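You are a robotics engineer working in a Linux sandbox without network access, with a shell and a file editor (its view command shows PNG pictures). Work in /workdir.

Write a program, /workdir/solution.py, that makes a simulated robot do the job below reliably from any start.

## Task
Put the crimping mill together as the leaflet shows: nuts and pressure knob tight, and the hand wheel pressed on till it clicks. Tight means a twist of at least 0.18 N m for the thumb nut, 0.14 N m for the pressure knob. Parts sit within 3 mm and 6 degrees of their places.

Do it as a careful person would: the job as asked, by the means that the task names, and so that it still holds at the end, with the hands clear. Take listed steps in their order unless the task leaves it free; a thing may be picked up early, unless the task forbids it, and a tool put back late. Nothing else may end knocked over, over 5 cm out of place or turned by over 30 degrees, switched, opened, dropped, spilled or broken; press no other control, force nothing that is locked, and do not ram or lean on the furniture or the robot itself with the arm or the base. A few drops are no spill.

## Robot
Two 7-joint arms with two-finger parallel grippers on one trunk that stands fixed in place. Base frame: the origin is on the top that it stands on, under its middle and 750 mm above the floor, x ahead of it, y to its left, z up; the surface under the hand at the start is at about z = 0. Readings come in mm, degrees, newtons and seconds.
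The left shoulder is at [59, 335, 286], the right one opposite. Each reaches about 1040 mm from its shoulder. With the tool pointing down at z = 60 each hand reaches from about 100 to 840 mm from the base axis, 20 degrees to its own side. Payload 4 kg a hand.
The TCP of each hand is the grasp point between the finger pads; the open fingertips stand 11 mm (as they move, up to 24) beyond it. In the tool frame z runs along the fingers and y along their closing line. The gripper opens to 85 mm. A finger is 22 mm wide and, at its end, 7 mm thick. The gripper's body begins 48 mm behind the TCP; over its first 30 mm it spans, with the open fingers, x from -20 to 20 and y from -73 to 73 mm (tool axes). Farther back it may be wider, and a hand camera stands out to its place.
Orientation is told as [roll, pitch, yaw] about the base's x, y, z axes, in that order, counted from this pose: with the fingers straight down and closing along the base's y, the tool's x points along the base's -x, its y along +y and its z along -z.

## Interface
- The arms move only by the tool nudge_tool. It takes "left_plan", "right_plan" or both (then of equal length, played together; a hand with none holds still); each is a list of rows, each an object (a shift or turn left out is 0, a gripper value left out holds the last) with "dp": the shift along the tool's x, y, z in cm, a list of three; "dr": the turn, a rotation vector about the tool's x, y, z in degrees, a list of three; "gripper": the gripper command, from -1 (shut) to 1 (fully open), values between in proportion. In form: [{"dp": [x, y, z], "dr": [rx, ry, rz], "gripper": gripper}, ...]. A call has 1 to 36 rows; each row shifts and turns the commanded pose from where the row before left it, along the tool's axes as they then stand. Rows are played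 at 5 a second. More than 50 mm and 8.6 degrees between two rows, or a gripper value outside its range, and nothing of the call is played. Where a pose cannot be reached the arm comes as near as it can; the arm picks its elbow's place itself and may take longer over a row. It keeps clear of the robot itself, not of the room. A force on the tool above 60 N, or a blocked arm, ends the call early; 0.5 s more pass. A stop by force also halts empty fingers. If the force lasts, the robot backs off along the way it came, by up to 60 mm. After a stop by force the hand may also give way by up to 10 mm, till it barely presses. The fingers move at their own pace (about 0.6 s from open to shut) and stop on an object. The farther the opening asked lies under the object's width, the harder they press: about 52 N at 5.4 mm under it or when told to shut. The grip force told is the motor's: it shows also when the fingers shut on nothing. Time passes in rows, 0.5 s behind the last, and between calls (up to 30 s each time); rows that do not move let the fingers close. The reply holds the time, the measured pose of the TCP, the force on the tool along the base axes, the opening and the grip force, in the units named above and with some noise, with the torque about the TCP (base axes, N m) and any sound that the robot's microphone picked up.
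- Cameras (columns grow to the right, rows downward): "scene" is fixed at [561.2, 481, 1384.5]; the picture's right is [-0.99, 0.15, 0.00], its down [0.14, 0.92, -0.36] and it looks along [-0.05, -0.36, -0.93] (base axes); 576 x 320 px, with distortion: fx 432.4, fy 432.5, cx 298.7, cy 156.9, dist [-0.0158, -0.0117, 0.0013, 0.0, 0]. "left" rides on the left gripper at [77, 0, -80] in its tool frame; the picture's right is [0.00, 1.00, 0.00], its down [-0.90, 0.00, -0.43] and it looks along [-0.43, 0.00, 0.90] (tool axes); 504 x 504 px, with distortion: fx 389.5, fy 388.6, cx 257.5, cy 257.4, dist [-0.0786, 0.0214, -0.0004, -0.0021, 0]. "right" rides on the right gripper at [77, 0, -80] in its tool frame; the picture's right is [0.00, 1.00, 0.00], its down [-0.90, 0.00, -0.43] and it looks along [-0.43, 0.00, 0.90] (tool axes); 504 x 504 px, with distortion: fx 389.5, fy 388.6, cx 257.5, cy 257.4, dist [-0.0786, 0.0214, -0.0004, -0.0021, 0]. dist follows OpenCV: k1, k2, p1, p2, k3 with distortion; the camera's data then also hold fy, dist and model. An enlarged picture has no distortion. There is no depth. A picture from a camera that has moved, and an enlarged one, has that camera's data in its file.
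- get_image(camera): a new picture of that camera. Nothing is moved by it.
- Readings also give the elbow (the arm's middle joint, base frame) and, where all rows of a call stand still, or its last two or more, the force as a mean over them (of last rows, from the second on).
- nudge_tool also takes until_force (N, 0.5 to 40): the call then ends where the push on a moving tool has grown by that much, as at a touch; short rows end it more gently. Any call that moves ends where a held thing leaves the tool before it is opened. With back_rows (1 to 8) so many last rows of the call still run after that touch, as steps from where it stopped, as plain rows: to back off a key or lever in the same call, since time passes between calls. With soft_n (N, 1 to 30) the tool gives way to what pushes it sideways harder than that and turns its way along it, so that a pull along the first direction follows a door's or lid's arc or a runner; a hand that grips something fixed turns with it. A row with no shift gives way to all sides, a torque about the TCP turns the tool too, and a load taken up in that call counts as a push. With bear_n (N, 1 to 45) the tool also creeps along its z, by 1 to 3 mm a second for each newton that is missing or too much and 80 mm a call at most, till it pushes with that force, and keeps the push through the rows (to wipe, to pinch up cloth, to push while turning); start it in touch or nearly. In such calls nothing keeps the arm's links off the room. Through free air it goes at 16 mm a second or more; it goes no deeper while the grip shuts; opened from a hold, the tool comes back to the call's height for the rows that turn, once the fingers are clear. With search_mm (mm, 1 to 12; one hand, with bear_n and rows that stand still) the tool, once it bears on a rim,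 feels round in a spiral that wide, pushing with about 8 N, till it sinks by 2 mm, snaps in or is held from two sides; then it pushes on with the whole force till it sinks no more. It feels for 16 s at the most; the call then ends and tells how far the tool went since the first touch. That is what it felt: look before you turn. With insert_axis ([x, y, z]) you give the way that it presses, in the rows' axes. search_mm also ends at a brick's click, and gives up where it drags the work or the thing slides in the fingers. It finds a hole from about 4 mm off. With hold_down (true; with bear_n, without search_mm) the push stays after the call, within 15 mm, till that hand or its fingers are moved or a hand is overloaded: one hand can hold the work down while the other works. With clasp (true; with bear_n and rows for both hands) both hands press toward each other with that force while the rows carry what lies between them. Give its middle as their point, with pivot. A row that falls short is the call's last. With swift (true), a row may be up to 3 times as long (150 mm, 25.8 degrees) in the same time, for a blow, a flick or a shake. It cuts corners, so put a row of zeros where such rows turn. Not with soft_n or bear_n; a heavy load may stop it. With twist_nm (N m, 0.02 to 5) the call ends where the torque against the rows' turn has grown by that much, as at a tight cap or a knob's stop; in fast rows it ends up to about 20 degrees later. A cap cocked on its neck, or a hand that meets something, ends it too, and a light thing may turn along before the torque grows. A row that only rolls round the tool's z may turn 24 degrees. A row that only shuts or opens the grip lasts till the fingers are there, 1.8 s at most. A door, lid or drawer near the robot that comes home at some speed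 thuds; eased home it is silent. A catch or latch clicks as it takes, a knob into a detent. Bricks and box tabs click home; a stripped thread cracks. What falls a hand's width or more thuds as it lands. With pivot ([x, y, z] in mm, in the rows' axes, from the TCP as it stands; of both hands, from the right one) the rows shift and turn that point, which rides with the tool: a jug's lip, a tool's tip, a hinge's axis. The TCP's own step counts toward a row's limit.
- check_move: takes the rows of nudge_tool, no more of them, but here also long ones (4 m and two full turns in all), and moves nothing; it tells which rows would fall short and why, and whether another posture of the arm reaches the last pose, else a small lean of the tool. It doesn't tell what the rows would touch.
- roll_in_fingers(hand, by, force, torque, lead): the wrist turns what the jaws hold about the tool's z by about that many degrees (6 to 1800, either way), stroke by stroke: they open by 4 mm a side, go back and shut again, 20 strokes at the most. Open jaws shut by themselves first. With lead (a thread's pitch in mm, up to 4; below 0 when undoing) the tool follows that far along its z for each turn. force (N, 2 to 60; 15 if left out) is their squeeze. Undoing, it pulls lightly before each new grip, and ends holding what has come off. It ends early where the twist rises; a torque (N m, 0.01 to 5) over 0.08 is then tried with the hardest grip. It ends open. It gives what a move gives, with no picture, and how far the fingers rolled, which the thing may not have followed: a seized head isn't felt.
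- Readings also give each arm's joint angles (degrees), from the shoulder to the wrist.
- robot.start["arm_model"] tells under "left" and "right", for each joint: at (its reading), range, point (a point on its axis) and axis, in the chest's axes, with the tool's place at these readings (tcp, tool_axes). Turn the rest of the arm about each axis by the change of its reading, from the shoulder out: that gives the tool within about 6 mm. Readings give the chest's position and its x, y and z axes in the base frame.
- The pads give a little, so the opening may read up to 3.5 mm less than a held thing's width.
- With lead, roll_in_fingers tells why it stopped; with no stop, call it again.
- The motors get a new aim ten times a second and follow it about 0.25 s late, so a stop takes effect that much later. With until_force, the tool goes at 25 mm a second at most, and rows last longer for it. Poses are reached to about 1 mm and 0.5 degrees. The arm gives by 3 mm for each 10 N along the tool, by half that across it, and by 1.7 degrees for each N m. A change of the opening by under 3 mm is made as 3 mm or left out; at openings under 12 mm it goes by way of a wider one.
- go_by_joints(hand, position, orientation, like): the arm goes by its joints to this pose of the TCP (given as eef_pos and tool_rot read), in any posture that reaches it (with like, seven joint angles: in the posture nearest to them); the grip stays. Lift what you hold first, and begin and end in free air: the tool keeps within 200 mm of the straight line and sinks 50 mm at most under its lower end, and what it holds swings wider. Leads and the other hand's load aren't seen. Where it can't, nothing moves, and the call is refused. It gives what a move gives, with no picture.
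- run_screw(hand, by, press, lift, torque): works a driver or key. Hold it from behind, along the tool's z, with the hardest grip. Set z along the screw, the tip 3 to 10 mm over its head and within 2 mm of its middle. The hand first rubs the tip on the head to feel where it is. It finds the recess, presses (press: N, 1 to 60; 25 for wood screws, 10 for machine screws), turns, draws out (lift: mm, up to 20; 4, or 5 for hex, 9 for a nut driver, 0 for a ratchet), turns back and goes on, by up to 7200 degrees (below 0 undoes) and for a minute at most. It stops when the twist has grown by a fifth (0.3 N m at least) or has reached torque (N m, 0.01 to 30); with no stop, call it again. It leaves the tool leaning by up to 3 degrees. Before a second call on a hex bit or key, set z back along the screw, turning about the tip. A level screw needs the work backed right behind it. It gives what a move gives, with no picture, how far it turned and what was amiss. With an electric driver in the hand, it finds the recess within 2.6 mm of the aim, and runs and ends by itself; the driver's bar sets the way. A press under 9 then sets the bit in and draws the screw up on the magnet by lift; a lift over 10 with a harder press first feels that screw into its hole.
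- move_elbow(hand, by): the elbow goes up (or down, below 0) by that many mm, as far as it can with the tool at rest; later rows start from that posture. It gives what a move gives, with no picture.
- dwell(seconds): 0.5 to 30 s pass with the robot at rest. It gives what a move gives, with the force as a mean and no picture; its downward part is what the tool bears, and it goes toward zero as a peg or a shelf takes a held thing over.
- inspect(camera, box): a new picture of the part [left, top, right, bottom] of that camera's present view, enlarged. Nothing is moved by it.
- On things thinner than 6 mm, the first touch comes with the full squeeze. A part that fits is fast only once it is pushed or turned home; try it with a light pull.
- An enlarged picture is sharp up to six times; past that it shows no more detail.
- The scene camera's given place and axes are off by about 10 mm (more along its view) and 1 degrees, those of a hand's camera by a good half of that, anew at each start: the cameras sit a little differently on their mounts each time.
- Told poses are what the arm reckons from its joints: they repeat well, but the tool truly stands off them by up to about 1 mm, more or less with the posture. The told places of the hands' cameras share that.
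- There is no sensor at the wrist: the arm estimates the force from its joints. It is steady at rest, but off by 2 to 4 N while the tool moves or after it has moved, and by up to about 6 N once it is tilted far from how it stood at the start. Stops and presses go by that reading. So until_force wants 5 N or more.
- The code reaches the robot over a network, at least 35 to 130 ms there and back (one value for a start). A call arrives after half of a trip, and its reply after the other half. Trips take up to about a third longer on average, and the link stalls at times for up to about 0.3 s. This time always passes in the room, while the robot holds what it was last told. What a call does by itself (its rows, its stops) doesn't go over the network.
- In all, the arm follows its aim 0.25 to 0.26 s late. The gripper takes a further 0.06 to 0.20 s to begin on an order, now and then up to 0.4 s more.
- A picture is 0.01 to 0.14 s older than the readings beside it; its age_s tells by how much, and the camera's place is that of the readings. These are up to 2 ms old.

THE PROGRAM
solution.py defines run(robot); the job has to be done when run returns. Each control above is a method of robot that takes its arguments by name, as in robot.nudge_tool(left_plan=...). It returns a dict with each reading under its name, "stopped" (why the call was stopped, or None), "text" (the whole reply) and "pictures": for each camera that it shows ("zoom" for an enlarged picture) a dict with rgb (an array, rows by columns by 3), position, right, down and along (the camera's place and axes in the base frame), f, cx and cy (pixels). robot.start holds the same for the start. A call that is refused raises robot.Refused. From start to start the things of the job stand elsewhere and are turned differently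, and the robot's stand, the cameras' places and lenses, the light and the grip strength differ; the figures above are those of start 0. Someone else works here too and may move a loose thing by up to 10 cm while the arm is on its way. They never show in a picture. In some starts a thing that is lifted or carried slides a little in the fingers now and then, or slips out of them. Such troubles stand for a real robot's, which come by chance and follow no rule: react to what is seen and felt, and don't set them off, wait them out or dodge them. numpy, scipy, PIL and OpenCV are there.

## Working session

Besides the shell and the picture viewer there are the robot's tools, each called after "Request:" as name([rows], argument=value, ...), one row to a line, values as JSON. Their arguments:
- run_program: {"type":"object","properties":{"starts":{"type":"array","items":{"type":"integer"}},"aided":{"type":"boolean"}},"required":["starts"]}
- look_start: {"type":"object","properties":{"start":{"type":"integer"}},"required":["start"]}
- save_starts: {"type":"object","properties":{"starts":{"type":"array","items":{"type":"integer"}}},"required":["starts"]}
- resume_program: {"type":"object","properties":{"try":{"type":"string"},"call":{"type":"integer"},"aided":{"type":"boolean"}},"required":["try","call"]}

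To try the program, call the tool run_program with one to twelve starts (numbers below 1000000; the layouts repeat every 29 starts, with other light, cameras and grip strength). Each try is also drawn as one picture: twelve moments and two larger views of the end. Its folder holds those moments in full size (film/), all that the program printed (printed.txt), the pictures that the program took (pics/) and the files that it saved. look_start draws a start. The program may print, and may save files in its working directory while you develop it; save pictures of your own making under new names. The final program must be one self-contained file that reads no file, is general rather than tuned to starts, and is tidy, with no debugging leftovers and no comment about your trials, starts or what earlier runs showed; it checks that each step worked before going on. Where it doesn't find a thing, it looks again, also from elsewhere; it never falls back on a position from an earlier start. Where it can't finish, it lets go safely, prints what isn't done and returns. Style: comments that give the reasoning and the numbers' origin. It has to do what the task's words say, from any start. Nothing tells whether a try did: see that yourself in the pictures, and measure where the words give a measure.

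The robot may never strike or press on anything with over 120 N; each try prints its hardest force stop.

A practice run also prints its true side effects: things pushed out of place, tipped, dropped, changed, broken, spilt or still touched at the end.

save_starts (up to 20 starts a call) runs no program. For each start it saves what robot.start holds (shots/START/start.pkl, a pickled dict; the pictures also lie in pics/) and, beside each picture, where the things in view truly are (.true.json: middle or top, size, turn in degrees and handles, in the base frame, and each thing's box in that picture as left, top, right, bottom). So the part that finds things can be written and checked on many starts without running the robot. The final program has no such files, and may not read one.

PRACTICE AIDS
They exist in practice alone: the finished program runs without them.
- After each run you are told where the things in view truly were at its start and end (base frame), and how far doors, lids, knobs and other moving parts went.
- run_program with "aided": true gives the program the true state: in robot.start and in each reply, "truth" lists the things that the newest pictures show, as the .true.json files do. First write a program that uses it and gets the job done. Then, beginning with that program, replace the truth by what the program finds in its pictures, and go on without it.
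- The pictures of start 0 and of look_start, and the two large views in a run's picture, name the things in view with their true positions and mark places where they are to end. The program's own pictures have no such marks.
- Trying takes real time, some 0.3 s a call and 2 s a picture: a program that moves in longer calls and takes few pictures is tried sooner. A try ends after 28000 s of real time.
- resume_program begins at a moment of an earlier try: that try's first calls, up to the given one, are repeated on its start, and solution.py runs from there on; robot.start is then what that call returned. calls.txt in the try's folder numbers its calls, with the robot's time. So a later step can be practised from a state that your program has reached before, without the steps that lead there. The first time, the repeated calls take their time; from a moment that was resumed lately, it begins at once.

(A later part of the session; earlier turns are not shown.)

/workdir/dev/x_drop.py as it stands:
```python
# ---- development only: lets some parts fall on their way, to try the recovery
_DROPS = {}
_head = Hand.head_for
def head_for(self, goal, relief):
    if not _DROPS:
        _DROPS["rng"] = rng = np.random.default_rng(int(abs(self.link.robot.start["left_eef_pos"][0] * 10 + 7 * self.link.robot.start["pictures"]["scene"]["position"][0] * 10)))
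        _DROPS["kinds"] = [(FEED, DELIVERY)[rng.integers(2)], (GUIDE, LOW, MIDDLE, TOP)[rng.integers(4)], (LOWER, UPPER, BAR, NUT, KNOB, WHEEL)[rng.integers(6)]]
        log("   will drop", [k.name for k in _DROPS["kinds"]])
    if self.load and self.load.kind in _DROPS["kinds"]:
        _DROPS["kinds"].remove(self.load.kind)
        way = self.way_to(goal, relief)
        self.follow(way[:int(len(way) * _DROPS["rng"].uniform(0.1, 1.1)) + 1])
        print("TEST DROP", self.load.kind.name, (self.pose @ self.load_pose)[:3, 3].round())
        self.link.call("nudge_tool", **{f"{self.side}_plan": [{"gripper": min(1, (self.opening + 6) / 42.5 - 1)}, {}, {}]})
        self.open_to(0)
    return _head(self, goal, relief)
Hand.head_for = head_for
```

Request:
run_program(starts=[88,91,93,97,109,111,113,90,92,94])

```text
start 88: the program ran to its end; ended at 2100 s after 846 calls; force stops 0; side effects: none; picture: runs/030_start88/film.png
truly, at the start (base frame, mm): mill frame middle [445.0, -24.0, 55.0], turned 99.0 degrees; low bearing middle [591.0, -267.0, 11.0], turned -167.0 degrees; low bearing middle [467.0, -309.0, 11.0], turned 78.0 degrees; middle bearing middle [537.0, -270.0, 19.0], turned -97.0 degrees; middle bearing middle [592.0, -316.0, 19.0], turned 13.0 degrees; top bearing middle [570.0, -417.0, 14.0], turned -52.0 degrees; top bearing middle [515.0, -401.0, 14.0], turned 102.0 degrees; lower roller middle [429.0, -352.0, 25.0], turned -173.0 degrees; upper roller middle [364.0, -371.0, 25.0], turned -173.0 degrees; pressure bar middle [454.0, 210.0, 18.0], turned 90.0 degrees; top yoke middle [379.0, 210.0, 18.0], turned 90.0 degrees; feed table middle [529.0, 205.0, 25.0], turned 90.0 degrees; delivery table middle [597.0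, 205.0, 25.0], turned 90.0 degrees; paper guide middle [550.0, -351.0, 15.0], turned -24.0 degrees; paper guide middle [594.0, -480.0, 10.0], turned -83.0 degrees; thumb nut middle [506.0, 288.0, 13.0], turned 1.0 degrees
truly, at the end (base frame, mm): mill frame middle [445.0, -24.0, 55.0], turned 99.0 degrees; top bearing middle [436.0, 35.0, 71.0], turned 99.0 degrees; lower roller middle [445.0, -21.0, 34.0], turned -171.0 degrees; upper roller middle [446.0, -31.0, 61.0], turned 9.0 degrees; pressure bar middle [445.0, -24.0, 84.0], turned -80.0 degrees; top yoke middle [445.0, -24.0, 94.0], turned 99.0 degrees; feed table middle [497.0, -16.0, 26.0], turned 99.0 degrees; delivery table middle [394.0, -32.0, 26.0], turned -81.0 degrees; paper guide middle [504.0, -39.0, 51.0], turned 100.0 degrees; paper guide middle [496.0, 8.0, 51.0], turned -81.0 degrees; thumb nut middle [455.0, 38.0, 105.0], turned 61.0 degrees; thumb nut middle [435.0, -87.0, 105.0], turned 96.0 degrees; pressure knob middle [445.0, -24.0, 106.0], turned 0.0 degrees; hand wheel middle [430.0, 68.0, 34.0], turned -171.0 degrees; roller tray middle [476.0, -371.0, 15.0], turned 97.0 degrees
[97] TEST DROP feed table [498.  -7. 120.]
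[99] Trying again: the feed table has left the fingers.
[360] TEST DROP middle bearing [ 490. -143.  114.]
[362] Trying again: the middle bearing has left the fingers.
[675] TEST DROP hand wheel [395. 267.  88.]
[677] Trying again: the hand wheel has left the fingers.
[699] Trying again: the hand wheel isn't seen where it lay.
[738] Trying again: no grip is found for the hand wheel.
[775] Trying again: the hand wheel isn't seen where it lay.
[846] missing [] 2099.8 4591

start 91: the simulator could not run this start; take another

start 93: the program ran to its end; ended at 749 s after 403 calls; force stops 0; side effects: none; picture: runs/030_start93/film.png
truly, at the start (base frame, mm): mill frame middle [582.0, -204.0, 55.0], turned -128.0 degrees; low bearing middle [692.0, -420.0, 6.0], turned -4.0 degrees; low bearing middle [574.0, -487.0, 11.0], turned 76.0 degrees; middle bearing middle [651.0, -475.0, 19.0], turned -7.0 degrees; middle bearing middle [605.0, -423.0, 19.0], turned -135.0 degrees; top bearing middle [649.0, -532.0, 14.0], turned 57.0 degrees; top bearing middle [564.0, -611.0, 16.0], turned -164.0 degrees; lower roller middle [483.0, -457.0, 25.0], turned -177.0 degrees; upper roller middle [417.0, -471.0, 25.0], turned -177.0 degrees; pressure bar middle [501.0, 46.0, 18.0], turned 87.0 degrees; top yoke middle [427.0, 49.0, 18.0], turned 87.0 degrees; feed table middle [624.0, 143.0, 25.0], turned 20.0 degrees; delivery table middle [606.0, 50.0, 25.0], turned -178.0 degrees; paper guide middle [548.0, -543.0, 15.0], turned 30.0 degrees; paper guide middle [655.0, -386.0, 15.0], turned 86.0 degrees; thumb nut middle [674.0, 259.0, 8.0], turned 8.0 degrees
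truly, at the end (base frame, mm): mill frame middle [582.0, -204.0, 55.0], turned -128.0 degrees; low bearing middle [692.0, -420.0, 6.0], turned -4.0 degrees; low bearing middle [574.0, -487.0, 11.0], turned 76.0 degrees; middle bearing middle [651.0, -475.0, 19.0], turned -7.0 degrees; middle bearing middle [605.0, -423.0, 19.0], turned -135.0 degrees; top bearing middle [649.0, -532.0, 14.0], turned 57.0 degrees; top bearing middle [564.0, -611.0, 16.0], turned -164.0 degrees; lower roller middle [483.0, -457.0, 25.0], turned -177.0 degrees; upper roller middle [417.0, -471.0, 25.0], turned -177.0 degrees; pressure bar middle [501.0, 46.0, 18.0], turned 87.0 degrees; top yoke middle [427.0, 49.0, 18.0], turned 87.0 degrees; feed table middle [623.0, -236.0, 26.0], turned 52.0 degrees; delivery table middle [541.0, -172.0, 26.0], turned -128.0 degrees; paper guide middle [640.0, -219.0, 51.0], turned 52.0 degrees; paper guide middle [667.0, -256.0, 4.0], turned 93.0 degrees; thumb nut middle [674.0, 259.0, 8.0], turned 8.0 degrees
[92] Trying again: the feed table has left the fingers.
[169] TEST DROP delivery table [ 540. -172.  122.]
[171] Trying again: the delivery table has left the fingers.
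[224] TEST DROP paper guide [ 637. -330.   88.]
[226] Trying again: the paper guide has left the fingers.
[279] Trying again: no grip is found for the paper guide.
[295] Trying again: no grip is found for the paper guide.
[315] Trying again: no grip is found for the paper guide.
[335] Trying again: no grip is found for the paper guide.
[356] Trying again: no grip is found for the paper guide.
[376] Trying again: no grip is found for the paper guide.
[397] Stopped: no grip is found for the paper guide
[403] missing ['paper guide', 'low bearing', 'low bearing', 'lower roller', 'middle bearing', 'middle bearing', 'upper roller', 'top bearing', 'top bearing', 'pressure bar', 'yoke', 't 748.6 2194

start 97: the program ran to its end; ended at 1673 s after 709 calls; force stops 0; side effects: none; picture: runs/030_start97/film.png
truly, at the start (base frame, mm): mill frame middle [499.0, 21.0, 55.0], turned -138.0 degrees; low bearing middle [601.0, -204.0, 11.0], turned 174.0 degrees; low bearing middle [564.0, -312.0, 11.0], turned -10.0 degrees; middle bearing middle [631.0, -311.0, 19.0], turned -133.0 degrees; middle bearing middle [671.0, -347.0, 19.0], turned 1.0 degrees; top bearing middle [694.0, -263.0, 15.0], turned 87.0 degrees; top bearing middle [548.0, -372.0, 14.0], turned 30.0 degrees; lower roller middle [491.0, -287.0, 25.0], turned 178.0 degrees; upper roller middle [424.0, -296.0, 25.0], turned 178.0 degrees; pressure bar middle [504.0, 260.0, 18.0], turned 90.0 degrees; top yoke middle [429.0, 260.0, 18.0], turned 90.0 degrees; feed table middle [672.0, 369.0, 23.0], turned 155.0 degrees; delivery table middle [606.0, 252.0, 25.0], turned -148.0 degrees; paper guide middle [554.0, -195.0, 15.0], turned -79.0 degrees; paper guide middle [655.0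, -396.0, 15.0], turned -141.0 degrees; thumb nut middle [551.0, 453.0, 8.0], turned 111.0 degrees
truly, at the end (base frame, mm): mill frame middle [499.0, 21.0, 55.0], turned -138.0 degrees; middle bearing middle [544.0, 62.0, 48.0], turned -138.0 degrees; lower roller middle [502.0, 24.0, 34.0], turned -48.0 degrees; pressure bar middle [499.0, 21.0, 84.0], turned 42.0 degrees; top yoke middle [499.0, 20.0, 94.0], turned 42.0 degrees; feed table middle [534.0, -17.0, 26.0], turned 42.0 degrees; delivery table middle [464.0, 60.0, 26.0], turned -139.0 degrees; paper guide middle [518.0, -35.0, 51.0], turned 42.0 degrees; paper guide middle [554.0, -4.0, 51.0], turned 42.0 degrees; thumb nut middle [557.0, 46.0, 105.0], turned 85.0 degrees; thumb nut middle [441.0, -4.0, 105.0], turned 66.0 degrees; pressure knob middle [499.0, 20.0, 106.0], turned -19.0 degrees; hand wheel middle [568.0, 84.0, 34.0], turned -48.0 degrees
[130] TEST DROP delivery table [464.  60. 120.]
[132] Trying again: the delivery table has left the fingers.
[290] TEST DROP lower roller [498.  21. 135.]
[292] Trying again: the lower roller has left the fingers.
[320] Trying again: no grip is found for the lower roller.
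[343] TEST DROP middle bearing [ 538. -159.   98.]
[345] Trying again: the middle bearing has left the fingers.
[672] Trying again: the mill can't be held down.
[709] missing [] 1673.2 3822

start 109: the program ran to its end; ended at 2014 s after 846 calls; force stops 0; side effects: none; picture: runs/030_start109/film.png
truly, at the start (base frame, mm): mill frame middle [502.0, -85.0, 55.0], turned -132.0 degrees; low bearing middle [617.0, -276.0, 11.0], turned -83.0 degrees; low bearing middle [558.0, -290.0, 11.0], turned -51.0 degrees; middle bearing middle [563.0, -361.0, 19.0], turned -136.0 degrees; middle bearing middle [609.0, -380.0, 19.0], turned -24.0 degrees; top bearing middle [666.0, -403.0, 14.0], turned 67.0 degrees; top bearing middle [561.0, -435.0, 14.0], turned 125.0 degrees; lower roller middle [497.0, -364.0, 25.0], turned -177.0 degrees; upper roller middle [430.0, -379.0, 25.0], turned -177.0 degrees; pressure bar middle [517.0, 137.0, 18.0], turned 91.0 degrees; top yoke middle [442.0, 135.0, 18.0], turned 91.0 degrees; feed table middle [650.0, 147.0, 25.0], turned -24.0 degrees; delivery table middle [616.0, 289.0, 23.0], turned -92.0 degrees; paper guide middle [645.0, -537.0, 4.0], turned 85.0 degrees; paper guide middle [624.0, -436.0, 15.0], turned -146.0 degrees; thumb nut middle [368.0, 218.0, 8.0], turned -140.0 degrees
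truly, at the end (base frame, mm): mill frame middle [502.0, -84.0, 55.0], turned -131.0 degrees; middle bearing middle [541.0, -39.0, 48.0], turned 49.0 degrees; top bearing middle [542.0, -39.0, 71.0], turned -131.0 degrees; upper roller middle [498.0, -89.0, 61.0], turned 139.0 degrees; pressure bar middle [502.0, -84.0, 84.0], turned 48.0 degrees; top yoke middle [502.0, -84.0, 94.0], turned 49.0 degrees; feed table middle [541.0, -119.0, 26.0], turned 49.0 degrees; delivery table middle [463.0, -50.0, 26.0], turned 49.0 degrees; paper guide middle [528.0, -139.0, 51.0], turned 48.0 degrees; paper guide middle [559.0, -103.0, 51.0], turned -132.0 degrees; thumb nut middle [447.0, -116.0, 105.0], turned -119.0 degrees; thumb nut middle [556.0, -52.0, 105.0], turned 65.0 degrees; pressure knob middle [502.0, -84.0, 106.0], turned -48.0 degrees; hand wheel middle [562.0, -15.0, 34.0], turned -41.0 degrees; roller tray middle [542.0, -387.0, 15.0], turned 93.0 degrees
[106] TEST DROP feed table [587.  -6. 140.]
[108] Trying again: the feed table has left the fingers.
[186] Trying again: the left hand stays 203 mm and 119 degrees short of its goal.
[237] TEST DROP paper guide [ 581. -212.  106.]
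[239] Trying again: the paper guide has left the fingers.
[280] Trying again: the paper guide isn't seen where it lay.
[392] Trying again: the paper guide isn't seen where it lay.
[578] TEST DROP upper roller [ 491. -131.  141.]
[580] Trying again: the upper roller has left the fingers.
[846] missing [] 2013.6 4430

start 111: the program ran to its end; ended at 1514 s after 811 calls; force stops 0; side effects: none; picture: runs/030_start111/film.png
truly, at the start (base frame, mm): mill frame middle [436.0, 57.0, 55.0], turned -175.0 degrees; low bearing middle [336.0, -178.0, 11.0], turned 12.0 degrees; low bearing middle [311.0, -118.0, 11.0], turned 56.0 degrees; middle bearing middle [214.0, -240.0, 19.0], turned 125.0 degrees; middle bearing middle [273.0, -165.0, 19.0], turned 56.0 degrees; top bearing middle [322.0, -264.0, 14.0], turned 8.0 degrees; top bearing middle [388.0, -211.0, 16.0], turned -128.0 degrees; lower roller middle [211.0, -116.0, 25.0], turned 141.0 degrees; upper roller middle [152.0, -82.0, 25.0], turned 141.0 degrees; pressure bar middle [617.0, 239.0, 18.0], turned 42.0 degrees; top yoke middle [567.0, 295.0, 18.0], turned 42.0 degrees; feed table middle [758.0, 378.0, 20.0], turned 133.0 degrees; delivery table middle [709.0, 130.0, 25.0], turned 42.0 degrees; paper guide middle [376.0, -129.0, 15.0], turned 108.0 degrees; paper guide middle [162.0, -309.0, 4.0], turned -145.0 degrees; thumb nut middle [830.0, 231.0, 13.0], turned 63.0 degrees
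truly, at the end (base frame, mm): mill frame middle [436.0, 57.0, 55.0], turned -175.0 degrees; low bearing middle [496.0, 61.0, 28.0], turned 5.0 degrees; middle bearing middle [495.0, 62.0, 48.0], turned 5.0 degrees; top bearing middle [376.0, 52.0, 71.0], turned 5.0 degrees; top bearing middle [495.0, 62.0, 71.0], turned -175.0 degrees; lower roller middle [441.0, 57.0, 34.0], turned 95.0 degrees; upper roller middle [429.0, 56.0, 61.0], turned 95.0 degrees; pressure bar middle [527.0, 135.0, 4.0], turned 110.0 degrees; top yoke middle [567.0, 295.0, 18.0], turned 42.0 degrees; feed table middle [440.0, 4.0, 26.0], turned 5.0 degrees; delivery table middle [431.0, 109.0, 26.0], turned 5.0 degrees; paper guide middle [416.0, -1.0, 51.0], turned 5.0 degrees; paper guide middle [464.0, 3.0, 51.0], turned -176.0 degrees; thumb nut middle [830.0, 231.0, 13.0], turned 64.0 degrees; thumb nut middle [528.0, 396.0, 8.0], turned -179.0 degrees; pressure knob middle [787.0, 176.0, 23.0], turned 49.0 degrees
[120] TEST DROP feed table [458.  28. 128.]
[122] Trying again: the feed table has left the fingers.
[160] Trying again: no grip is found for the feed table.
[184] Trying again: the left hand stays 110 mm and 75 degrees short of its goal.
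[405] Trying again: the low bearing isn't seen where it lay.
[483] TEST DROP middle bearing [340. -97.  84.]
[485] Trying again: the middle bearing has left the fingers.
[669] TEST DROP pressure bar [508. 129. 132.]
[671] Trying again: the pressure bar has left the fingers.
[697] Trying again: no grip is found for the pressure bar.
[717] Trying again: no grip is found for the pressure bar.
[738] Trying again: no grip is found for the pressure bar.
[761] Trying again: no grip is found for the pressure bar.
[784] Trying again: no grip is found for the pressure bar.
[805] Stopped: no grip is found for the pressure bar
[811] missing ['pressure bar', 'yoke', 'thumb nut', 'thumb nut', 'pressure knob', 'hand wheel'] 1514.3 3280

start 113: the program ran to its end; ended at 1988 s after 840 calls; force stops 0; side effects: none; picture: runs/030_start113/film.png
truly, at the start (base frame, mm): mill frame middle [437.0, -33.0, 55.0], turned 46.0 degrees; low bearing middle [673.0, -254.0, 11.0], turned -167.0 degrees; low bearing middle [627.0, -237.0, 11.0], turned -130.0 degrees; middle bearing middle [627.0, -163.0, 19.0], turned -74.0 degrees; middle bearing middle [505.0, -215.0, 14.0], turned 134.0 degrees; top bearing middle [782.0, -220.0, 14.0], turned 120.0 degrees; top bearing middle [686.0, -162.0, 14.0], turned 41.0 degrees; lower roller middle [626.0, -310.0, 25.0], turned -129.0 degrees; upper roller middle [592.0, -369.0, 25.0], turned -129.0 degrees; pressure bar middle [238.0, 96.0, 18.0], turned 133.0 degrees; top yoke middle [183.0, 45.0, 18.0], turned 133.0 degrees; feed table middle [297.0, 143.0, 25.0], turned 133.0 degrees; delivery table middle [347.0, 189.0, 25.0], turned 133.0 degrees; paper guide middle [682.0, -76.0, 4.0], turned 73.0 degrees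; paper guide middle [796.0, -334.0, 10.0], turned -39.0 degrees; thumb nut middle [22.0, 175.0, 8.0], turned 38.0 degrees
truly, at the end (base frame, mm): mill frame middle [437.0, -33.0, 55.0], turned 46.0 degrees; middle bearing middle [478.0, 11.0, 48.0], turned -134.0 degrees; middle bearing middle [395.0, -76.0, 48.0], turned 46.0 degrees; top bearing middle [478.0, 10.0, 71.0], turned 47.0 degrees; top bearing middle [395.0, -76.0, 71.0], turned 46.0 degrees; upper roller middle [442.0, -28.0, 61.0], turned -44.0 degrees; top yoke middle [436.0, -33.0, 94.0], turned 46.0 degrees; feed table middle [399.0, 2.0, 26.0], turned -134.0 degrees; delivery table middle [474.0, -69.0, 26.0], turned 46.0 degrees; paper guide middle [414.0, 22.0, 55.0], turned -134.0 degrees; paper guide middle [380.0, -13.0, 51.0], turned -134.0 degrees; thumb nut middle [493.0, -4.0, 105.0], turned 61.0 degrees; thumb nut middle [381.0, -63.0, 105.0], turned -23.0 degrees; pressure knob middle [436.0, -33.0, 106.0], turned -75.0 degrees; hand wheel middle [372.0, -100.0, 34.0], turned -44.0 degrees
[116] TEST DROP feed table [382.  28. 108.]
[118] Trying again: the feed table has left the fingers.
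[235] TEST DROP paper guide [380. -12. 130.]
[237] Trying again: the paper guide has left the fingers.
[368] Trying again: the paper guide has left the fingers.
[470] TEST DROP lower roller [436. -31. 135.]
[472] Trying again: the lower roller has left the fingers.
[499] Trying again: no grip is found for the lower roller.
[840] missing [] 1988.4 4532

start 90: the program ran to its end; ended at 787 s after 405 calls; force stops 0; side effects: none; picture: runs/030_start90/film.png
truly, at the start (base frame, mm): mill frame middle [544.0, -120.0, 55.0], turned -112.0 degrees; low bearing middle [591.0, -352.0, 11.0], turned -83.0 degrees; low bearing middle [677.0, -401.0, 11.0], turned 3.0 degrees; middle bearing middle [374.0, -333.0, 14.0], turned -102.0 degrees; middle bearing middle [640.0, -351.0, 19.0], turned -86.0 degrees; top bearing middle [648.0, -520.0, 14.0], turned -4.0 degrees; top bearing middle [568.0, -435.0, 14.0], turned 99.0 degrees; lower roller middle [496.0, -372.0, 25.0], turned 168.0 degrees; upper roller middle [428.0, -369.0, 25.0], turned 168.0 degrees; pressure bar middle [490.0, 147.0, 18.0], turned 89.0 degrees; top yoke middle [415.0, 149.0, 18.0], turned 89.0 degrees; feed table middle [565.0, 141.0, 25.0], turned 89.0 degrees; delivery table middle [633.0, 140.0, 25.0], turned 89.0 degrees; paper guide middle [697.0, -446.0, 10.0], turned -31.0 degrees; paper guide middle [471.0, -267.0, 15.0], turned -165.0 degrees; thumb nut middle [625.0, 302.0, 13.0], turned -153.0 degrees
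truly, at the end (base frame, mm): mill frame middle [544.0, -120.0, 55.0], turned -112.0 degrees; low bearing middle [521.0, -122.0, 23.0], turned 101.0 degrees; low bearing middle [521.0, -175.0, 28.0], turned 67.0 degrees; middle bearing middle [374.0, -333.0, 14.0], turned -102.0 degrees; middle bearing middle [640.0, -351.0, 19.0], turned -86.0 degrees; top bearing middle [648.0, -520.0, 14.0], turned -4.0 degrees; top bearing middle [568.0, -435.0, 14.0], turned 99.0 degrees; lower roller middle [496.0, -372.0, 25.0], turned 168.0 degrees; upper roller middle [428.0, -369.0, 25.0], turned 168.0 degrees; pressure bar middle [490.0, 147.0, 18.0], turned 89.0 degrees; top yoke middle [415.0, 149.0, 18.0], turned 89.0 degrees; feed table middle [591.0, -140.0, 26.0], turned 68.0 degrees; delivery table middle [496.0, -100.0, 26.0], turned 68.0 degrees; paper guide middle [604.0, -119.0, 51.0], turned -112.0 degrees; paper guide middle [585.0, -163.0, 51.0], turned -113.0 degrees; thumb nut middle [625.0, 302.0, 13.0], turned -153.0 degrees
[97] TEST DROP feed table [ 592. -139.  121.]
[99] Trying again: the feed table has left the fingers.
[224] TEST DROP low bearing [ 569. -112.  133.]
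[226] Trying again: the low bearing has left the fingers.
[270] Trying again: the low bearing isn't seen where it lay.
[288] Trying again: the low bearing isn't seen where it lay.
[310] Trying again: the low bearing isn't seen where it lay.
[332] Trying again: the low bearing isn't seen where it lay.
[354] Trying again: the low bearing isn't seen where it lay.
[376] Trying again: the low bearing isn't seen where it lay.
[399] Stopped: the low bearing isn't seen where it lay
[405] missing ['low bearing', 'lower roller', 'middle bearing', 'middle bearing', 'upper roller', 'top bearing', 'top bearing', 'pressure bar', 'yoke', 'thumb nut', 'thumb nut', 'press 786.7 2277

start 92: the program ran to its end; ended at 5919 s after 1243 calls; force stops 0; side effects: none; picture: runs/030_start92/film.png
truly, at the start (base frame, mm): mill frame middle [556.0, 1.0, 55.0], turned 40.0 degrees; low bearing middle [632.0, -253.0, 11.0], turned 88.0 degrees; low bearing middle [642.0, -147.0, 6.0], turned -91.0 degrees; middle bearing middle [540.0, -275.0, 19.0], turned -25.0 degrees; middle bearing middle [561.0, -317.0, 19.0], turned 98.0 degrees; top bearing middle [546.0, -367.0, 14.0], turned -132.0 degrees; top bearing middle [598.0, -382.0, 14.0], turned -19.0 degrees; lower roller middle [481.0, -322.0, 25.0], turned -177.0 degrees; upper roller middle [415.0, -337.0, 25.0], turned -177.0 degrees; pressure bar middle [520.0, 238.0, 18.0], turned 92.0 degrees; top yoke middle [445.0, 235.0, 18.0], turned 92.0 degrees; feed table middle [595.0, 237.0, 25.0], turned 92.0 degrees; delivery table middle [663.0, 239.0, 25.0], turned 92.0 degrees; paper guide middle [532.0, -227.0, 9.0], turned 118.0 degrees; paper guide middle [652.0, -327.0, 15.0], turned -143.0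 degrees; thumb nut middle [597.0, 353.0, 13.0], turned 147.0 degrees
truly, at the end (base frame, mm): mill frame middle [557.0, 1.0, 55.0], turned 39.0 degrees; low bearing middle [511.0, -37.0, 28.0], turned -141.0 degrees; middle bearing middle [604.0, 38.0, 48.0], turned 39.0 degrees; top bearing middle [604.0, 39.0, 71.0], turned -141.0 degrees; lower roller middle [561.0, 4.0, 34.0], turned 129.0 degrees; pressure bar middle [557.0, 1.0, 84.0], turned 39.0 degrees; top yoke middle [557.0, 0.0, 94.0], turned 39.0 degrees; feed table middle [590.0, -39.0, 26.0], turned 40.0 degrees; delivery table middle [524.0, 41.0, 26.0], turned 40.0 degrees; paper guide middle [574.0, -57.0, 51.0], turned 40.0 degrees; paper guide middle [610.0, -26.0, 51.0], turned 40.0 degrees; thumb nut middle [616.0, 23.0, 106.0], turned 156.0 degrees; thumb nut middle [498.0, -22.0, 105.0], turned 39.0 degrees; pressure knob middle [340.0, 352.0, 18.0], turned -52.0 degrees; hand wheel middle [445.0, 363.0, 31.0], turned 1.0 degrees
[92] TEST DROP feed table [589. -39. 120.]
[94] Trying again: the feed table has left the fingers.
[395] TEST DROP top bearing [602.  19. 133.]
[397] Trying again: the top bearing has left the fingers.
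[520] TEST DROP thumb nut [556. 197.  82.]
[522] Trying again: the thumb nut has left the fingers.
[768] Trying again: the thumb nut isn't seen on its thread.
[811] Trying again: the thumb nut isn't seen on its thread.
[1003] Trying again: the thumb nut isn't seen on its thread.
[1050] Trying again: the thumb nut isn't seen on its thread.
[1139] Trying again: the thumb nut isn't seen on its thread.
[1188] Trying again: the thumb nut isn't seen on its thread.
[1237] Stopped: the thumb nut isn't seen on its thread
[1243] missing ['thumb nut', 'pressure knob', 'hand wheel'] 5919.1 11958

start 94: the program ran to its end; ended at 1744 s after 705 calls; force stops 0; side effects: none; picture: runs/030_start94/film.png
truly, at the start (base frame, mm): mill frame middle [432.0, 0.0, 55.0], turned 58.0 degrees; low bearing middle [625.0, -53.0, 11.0], turned -158.0 degrees; low bearing middle [601.0, -110.0, 11.0], turned -166.0 degrees; middle bearing middle [831.0, -134.0, 19.0], turned -126.0 degrees; middle bearing middle [690.0, -117.0, 19.0], turned -103.0 degrees; top bearing middle [789.0, -110.0, 14.0], turned -30.0 degrees; top bearing middle [705.0, -170.0, 14.0], turned 148.0 degrees; lower roller middle [610.0, -198.0, 25.0], turned -127.0 degrees; upper roller middle [579.0, -258.0, 25.0], turned -127.0 degrees; pressure bar middle [257.0, 181.0, 18.0], turned 135.0 degrees; top yoke middle [204.0, 127.0, 18.0], turned 135.0 degrees; feed table middle [313.0, 230.0, 25.0], turned 135.0 degrees; delivery table middle [256.0, 374.0, 25.0], turned -49.0 degrees; paper guide middle [649.0, -153.0, 15.0], turned 83.0 degrees; paper guide middle [760.0, -205.0, 16.0], turned 143.0 degrees; thumb nut middle [229.0, 270.0, 13.0], turned 125.0 degrees
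truly, at the end (base frame, mm): mill frame middle [432.0, 0.0, 55.0], turned 58.0 degrees; lower roller middle [430.0, -4.0, 34.0], turned -32.0 degrees; upper roller middle [436.0, 5.0, 61.0], turned -32.0 degrees; top yoke middle [433.0, -1.0, 94.0], turned 58.0 degrees; feed table middle [388.0, 27.0, 26.0], turned -122.0 degrees; delivery table middle [477.0, -28.0, 26.0], turned 58.0 degrees; paper guide middle [398.0, 49.0, 51.0], turned -122.0 degrees; paper guide middle [373.0, 8.0, 51.0], turned 58.0 degrees; thumb nut middle [481.0, 40.0, 105.0], turned -168.0 degrees; thumb nut middle [384.0, -41.0, 105.0], turned 121.0 degrees; pressure knob middle [433.0, -1.0, 106.0], turned 147.0 degrees; hand wheel middle [383.0, -80.0, 34.0], turned -32.0 degrees
[137] TEST DROP delivery table [291. 317.  54.]
[139] Trying again: the delivery table has left the fingers.
[197] TEST DROP paper guide [399.  48. 130.]
[199] Trying again: the paper guide has left the fingers.
[617] TEST DROP hand wheel [288.  12. 133.]
[619] Trying again: the hand wheel has left the fingers.
[705] missing [] 1743.5 3787
```

```bash
cd /workdir/dev
F(){ grep -v '^      #' $1 | grep -vE '^   (frame True|inserted)' | grep -vE "read .* merit 0\.[0-4]" | cut -c1-170; }; F ../runs/030_start113/log.txt | sed -n '/== paper guide/,/== low bearing/p' | head -70
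```

```text
== paper guide at call 221 t 496.8 real 1955 cpu 447
   read paper guide merit 0.86 at [ 796. -333.    9.] tilt 69 moved [ 0.32  0.07 -0.56 -0.23 -3.36 -0.53]
   plan paper guide  right cost 7.3 drop 1.0 tilt 54 lean 15 hold 0.40 w 38
!! TEST DROP paper guide [380. -12. 130.]
!! Trying again: the paper guide has left the fingers.
== paper guide at call 241 t 537.8 real 2003 cpu 455
   read paper guide merit 0.83 at [ 320.2 -128.5    3.3] tilt 90
   read paper guide merit 0.73 at [ 320.4 -128.     7.1] tilt 82
   sought paper guide
   read paper guide merit 0.61 at [682.3 -74.8   4.3] tilt 89 moved [-0.73 -0.77  0.12 -0.54 -1.5   0.15]
   plan paper guide PARK 0[280. -75.  10.] left cost 10.8 drop 0.0 tilt 54 lean 35 hold 0.32 w 38
   load firm 0.73 n 266 slid 0.84 SLID moved [-5.9  -0.08  1.96 -0.01 10.17  0.07]
   load firm 0.75 n 266 slid 0.77  moved [ 0.3  -0.04  0.19  0.02 -0.81 -0.03]
   read paper guide merit 0.90 at [279.6 -75.8   9.9] tilt 1 moved [ 0.44  0.   -0.12 -0.15 -1.11 -0.1 ]
   plan paper guide  left cost 0.1 drop 1.0 tilt 1 lean 0 hold 1.00 w 8
   load firm 0.64 n 140 slid 0.87 SLID moved [-1.99 -0.09  3.37 -0.36 -1.73  0.13]
   load firm 0.70 n 140 slid 0.88 SLID moved [-1.85 -0.11  3.18 -0.35 -1.57  0.12]
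   load firm 0.89 n 134 slid 0.89  moved [ 0.   -0.04  0.05 -0.18 -0.14 -0.05]
   seat paper guide off [ 0.29  0.04  0.91  2.31 -0.71  0.05] 4 [(0.74, 318, 54.5), (0.73, 318, 55.6), (0.71, 304, 51.7)]
== paper guide at call 306 t 653.9 real 2179 cpu 492
   read paper guide merit 0.68 at [ 320.3 -128.9    2.6] tilt 89 moved [ 0.79  0.39 -0.05 -0.22 -1.11 -0.6 ]
   plan paper guide PARK 90[295. -90.   4.] left cost 22.2 drop 0.0 tilt 1 lean 0 hold 0.56 w 38
   load firm 0.50 n 310 slid 0.68 SLID moved [-3.04 -0.25  2.51 -0.42  6.92  0.39]
   load firm 0.50 n 309 slid 0.71 SLID moved [-3.31 -0.27  2.96 -0.42  6.41  0.41]
   read paper guide merit 0.60 at [295.1 -91.2   3.6] tilt 89 moved [-0.82  0.65 -0.94 -0.15 -0.65 -0.04]
   plan paper guide PARK 0[ 540. -135.   10.] right cost 11.9 drop 0.0 tilt 49 lean 40 hold 0.29 w 38
   load firm 0.22 n 258 slid 0.85 SLID moved [ 0.34  0.02  5.63  0.08 -1.92 -0.02]
   load firm 0.23 n 256 slid 0.90 SLID moved [ 0.59  0.02  5.38 -0.05 -2.01 -0.05]
   read paper guide merit 0.83 at [ 539.4 -138.3    9.6] tilt 0 moved [-2.96  0.71  0.42 -0.12  0.13  0.07]
   plan paper guide  right cost 0.0 drop 1.0 tilt 0 lean 0 hold 1.00 w 8
!! Trying again: the paper guide has left the fingers.
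== paper guide at call 372 t 794.1 real 2360 cpu 514
   read paper guide merit 0.87 at [ 539.  -138.6    9.3] tilt 0
   sought paper guide
   read paper guide merit 0.71 at [ 539.7 -139.6    9.3] tilt 1 moved [-0.99 -0.68 -0.03 -0.01 -1.02 -0.52]
   plan paper guide  left cost 0.3 drop 1.0 tilt 1 lean 0 hold 1.00 w 8
   load firm 0.70 n 140 slid 0.92 SLID moved [-1.53  0.23  3.3   0.04 -1.7  -0.41]
   load firm 0.69 n 134 slid 0.93 SLID moved [-1.48  0.19  3.18  0.02 -1.45 -0.36]
   load firm 0.93 n 130 slid 0.94  moved [ 0.02  0.02  0.06 -0.07 -0.18 -0.14]
   seat paper guide off [ 0.68  0.07  0.8   3.01 -1.21  0.  ] 4 [(0.73, 318, 53.8), (0.71, 318, 54.9), (0.7, 294, 51.3)]
== low bearing at call 414 t 869.9 real 2466 cpu 542
```

```bash
cd /workdir/dev; sed -n '/== paper guide at call 241/,/== low bearing/p' ../runs/030_start113/log.txt | awk '/#(29[0-9]|30[0-6]|36[2-9]|37[0-2]|40[0-9]|41[0-4]) / || !/^      #/' | tail -n +9 | cut -c1-200 | grep -v "read paper\|frame True"; ls ../runs/030_start113/*seatpaper*
```

```text
   plan paper guide PARK 0[280. -75.  10.] left cost 10.8 drop 0.0 tilt 54 lean 35 hold 0.32 w 38
   load firm 0.73 n 266 slid 0.84 SLID moved [-5.9  -0.08  1.96 -0.01 10.17  0.07]
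   load firm 0.75 n 266 slid 0.77  moved [ 0.3  -0.04  0.19  0.02 -0.81 -0.03]
   plan paper guide  left cost 0.1 drop 1.0 tilt 1 lean 0 hold 1.00 w 8
   load firm 0.64 n 140 slid 0.87 SLID moved [-1.99 -0.09  3.37 -0.36 -1.73  0.13]
      #291 t=640.4 real=1.8 nudge_ l n=3  p=[414.3, 22.6, 102.2] r=[0.2, 0.0, 136.0] F=[2.7, -0.5, 0.7] M=[0.07, 0.47, -0.06] w=8.1 g=47.0 
   load firm 0.70 n 140 slid 0.88 SLID moved [-1.85 -0.11  3.18 -0.35 -1.57  0.12]
      #294 t=642.3 real=1.7 nudge_ l n=3  p=[413.6, 22.8, 87.8] r=[0.1, -0.1, 136.1] F=[1.3, -0.2, 0.2] M=[0.09, 0.14, -0.13] w=8.1 g=47.1 
      #295 t=643.3 real=1.0 nudge_ l n=2  p=[415.0, 21.3, 86.1] r=[-0.5, 1.4, 136.4] F=[1.8, -0.8, -1.8] M=[0.1, 0.18, 0.02] w=8.1 g=46.6 
   load firm 0.89 n 134 slid 0.89  moved [ 0.   -0.04  0.05 -0.18 -0.14 -0.05]
      #298 t=645.5 real=1.9 nudge_ l n=5 {'until_force': 8} p=[415.7, 20.6, 77.2] r=[-0.5, 1.3, 136.4] F=[0.8, -0.6, 0.1] M=[-0.03, 0.09, -0.07] w=8.1 g=46.6 ["stopped in row 5 (left hand): the force 
      #299 t=646.7 real=1.4 nudge_ l n=3 {'until_force': 10} p=[415.6, 20.7, 77.1] r=[-0.5, 1.8, 136.5] F=[2.3, -1.3, 5.5] M=[0.25, 0.28, -0.07] w=8.1 g=47.1 
      #300 t=647.9 real=1.4 nudge_ l n=3 {'until_force': 14} p=[415.4, 20.7, 77.1] r=[-0.5, 2.0, 136.5] F=[2.6, -1.1, 9.3] M=[0.22, 0.26, -0.08] w=8.1 g=46.6 
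      #301 t=649.1 real=1.7 nudge_ l n=3 {'until_force': 18} p=[415.5, 20.5, 77.1] r=[-0.5, 1.7, 136.5] F=[0.4, -0.4, 14.7] M=[0.07, -0.09, -0.09] w=8.1 g=47.2 
   inserted [-0.08  1.06  2.73  0.13  0.01  0.08]
      #302 t=650.7 real=2.3 nudge_ l n=1  p=[415.4, 20.5, 77.1] r=[-0.5, 1.7, 136.5] F=[2.7, -1.3, -0.9] M=[0.25, 0.39, 0.06] w=11.7 g=0.0 
      #303 t=652.5 real=2.0 nudge_ l n=6  p=[413.0, 21.2, 103.2] r=[-0.3, 1.3, 136.5] F=[0.1, 0.3, -1.5] M=[0.04, -0.08, -0.18] w=11.7 g=0.0 
      #304 t=653.9 real=3.2 nudge_ l n=1  p=[413.0, 21.3, 103.0] r=[-0.3, 1.3, 136.5] F=[0.1, 0.3, -1.6] M=[0.05, -0.09, -0.18] w=85.2 g=0.2 
   seat paper guide off [ 0.29  0.04  0.91  2.31 -0.71  0.05] 4 [(0.74, 318, 54.5), (0.73, 318, 55.6), (0.71, 304, 51.7)]
== paper guide at call 306 t 653.9 real 2179 cpu 492
   plan paper guide PARK 90[295. -90.   4.] left cost 22.2 drop 0.0 tilt 1 lean 0 hold 0.56 w 38
   load firm 0.50 n 310 slid 0.68 SLID moved [-3.04 -0.25  2.51 -0.42  6.92  0.39]
   load firm 0.50 n 309 slid 0.71 SLID moved [-3.31 -0.27  2.96 -0.42  6.41  0.41]
   plan paper guide PARK 0[ 540. -135.   10.] right cost 11.9 drop 0.0 tilt 49 lean 40 hold 0.29 w 38
   load firm 0.22 n 258 slid 0.85 SLID moved [ 0.34  0.02  5.63  0.08 -1.92 -0.02]
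   load firm 0.23 n 256 slid 0.90 SLID moved [ 0.59  0.02  5.38 -0.05 -2.01 -0.05]
      #362 t=779.7 real=1.1 nudge_ r n=3  p=[539.9, -136.3, 74.7] r=[0.1, 0.1, 180.0] F=[0.6, 1.1, 0.7] M=[-0.2, 0.01, -0.13] w=84.9 g=0.1 
   plan paper guide  right cost 0.0 drop 1.0 tilt 0 lean 0 hold 1.00 w 8
      #364 t=782.8 real=2.4 nudge_ r n=1  p=[539.8, -136.4, 74.3] r=[0.1, 0.1, 180.0] F=[0.7, 1.1, 0.8] M=[-0.19, 0.02, -0.13] w=17.1 g=0.0 
      #365 t=783.9 real=0.9 nudge_ r n=2  p=[539.2, -139.3, 65.7] r=[0.0, 0.1, 180.0] F=[1.1, 0.7, 1.2] M=[-0.02, 0.03, -0.06] w=17.1 g=0.1 
      #366 t=786.4 real=2.1 nudge_ r n=10 {'until_force': 8} p=[539.0, -139.3, 30.4] r=[0.1, 0.1, 180.0] F=[0.5, 0.5, 1.5] M=[0.17, -0.02, 0.05] w=17.1 g=0.1  j=[18, 47, -7, 91, 8, 42, -28]
      #367 t=787.4 real=1.0 nudge_ r n=1  p=[539.1, -139.4, 30.6] r=[0.1, 0.1, -179.5] F=[1.1, 0.4, 2.3] M=[0.13, -0.08, 0.01] w=8.1 g=46.6 
      #368 t=789.0 real=2.0 nudge_ r n=7  p=[539.4, -139.4, 68.8] r=[0.0, 0.1, -179.5] F=[0.5, 0.5, 0.2] M=[0.17, -0.08, -0.13] w=0.0 g=36.7 ['stopped in row 6 (right hand): the held thing left the to
!! Trying again: the paper guide has left the fingers.
      #369 t=789.8 real=0.9 nudge_ l n=1  p=[420.2, 594.4, 365.7] r=[-0.2, 0.0, -143.9] F=[1.3, 0.3, 0.3] M=[0.1, 0.35, -0.18] w=84.9 g=0.1 
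      #370 t=791.2 real=1.1 nudge_ r n=1  p=[539.5, -139.4, 68.7] r=[0.1, 0.1, -179.5] F=[0.8, 0.3, 0.7] M=[0.21, -0.07, -0.12] w=84.9 g=0.2 
      #371 t=794.1 real=2.2 nudge_ r n=11  p=[376.1, -33.6, 311.1] r=[0.0, 30.2, 179.9] F=[2.6, 1.3, 0.8] M=[0.02, 0.12, -0.25] w=84.9 g=0.1  j=[59, 7, -2, 107, 33, 56, -78]
== paper guide at call 372 t 794.1 real 2360 cpu 514
   sought paper guide
   plan paper guide  left cost 0.3 drop 1.0 tilt 1 lean 0 hold 1.00 w 8
   load firm 0.70 n 140 slid 0.92 SLID moved [-1.53  0.23  3.3   0.04 -1.7  -0.41]
   load firm 0.69 n 134 slid 0.93 SLID moved [-1.48  0.19  3.18  0.02 -1.45 -0.36]
      #402 t=858.6 real=2.0 nudge_ l n=3  p=[380.6, -12.4, 88.9] r=[0.0, 0.0, 136.2] F=[1.9, -0.2, 0.2] M=[0.05, 0.28, -0.03] w=8.1 g=47.0 
      #403 t=859.6 real=1.1 nudge_ l n=2  p=[382.0, -12.8, 86.8] r=[0.0, 1.2, 135.7] F=[1.1, 0.5, 0.0] M=[-0.07, 0.22, -0.12] w=8.1 g=47.1 
   load firm 0.93 n 130 slid 0.94  moved [ 0.02  0.02  0.06 -0.07 -0.18 -0.14]
      #406 t=861.6 real=2.2 nudge_ l n=5 {'until_force': 8} p=[382.3, -13.1, 78.1] r=[-0.2, 1.9, 135.7] F=[2.1, -0.2, 7.1] M=[0.22, 0.48, 0.02] w=8.1 g=46.3 
      #407 t=862.8 real=1.7 nudge_ l n=3 {'until_force': 10} p=[382.3, -13.1, 78.0] r=[0.1, 1.6, 135.8] F=[0.9, 2.0, 12.1] M=[0.19, 0.26, -0.02] w=8.1 g=46.3 
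      #408 t=863.9 real=1.7 nudge_ l n=3 {'until_force': 14} p=[382.2, -13.3, 77.9] r=[0.0, 1.8, 135.8] F=[0.8, 3.0, 17.1] M=[0.18, 0.27, -0.05] w=8.1 g=47.0 
      #409 t=865.1 real=1.7 nudge_ l n=3 {'until_force': 18} p=[382.3, -13.6, 77.9] r=[0.0, 1.9, 135.8] F=[-0.4, 4.3, 23.1] M=[0.21, 0.28, -0.04] w=8.1 g=46.3 
   inserted [-0.06  0.91  2.86  0.37  0.01 -0.01]
      #410 t=866.8 real=2.2 nudge_ l n=1  p=[382.2, -13.5, 77.9] r=[0.0, 1.9, 135.8] F=[2.5, 0.1, -0.9] M=[0.08, 0.31, -0.11] w=11.7 g=0.1 
      #411 t=868.5 real=1.7 nudge_ l n=6  p=[380.7, -13.2, 100.7] r=[0.4, 1.1, 135.9] F=[0.8, 0.2, 0.0] M=[0.06, 0.1, -0.04] w=11.7 g=0.1 
      #412 t=869.9 real=1.1 nudge_ l n=1  p=[380.6, -13.2, 100.4] r=[0.4, 1.1, 135.8] F=[0.9, 0.2, -0.1] M=[0.06, 0.12, -0.04] w=85.2 g=0.1 
   seat paper guide off [ 0.68  0.07  0.8   3.01 -1.21  0.  ] 4 [(0.73, 318, 53.8), (0.71, 318, 54.9), (0.7, 294, 51.3)]
== low bearing at call 414 t 869.9 real 2466 cpu 542
../runs/030_start113/s0306_seatpaperguide.jpg
../runs/030_start113/s0414_seatpaperguide.jpg
```

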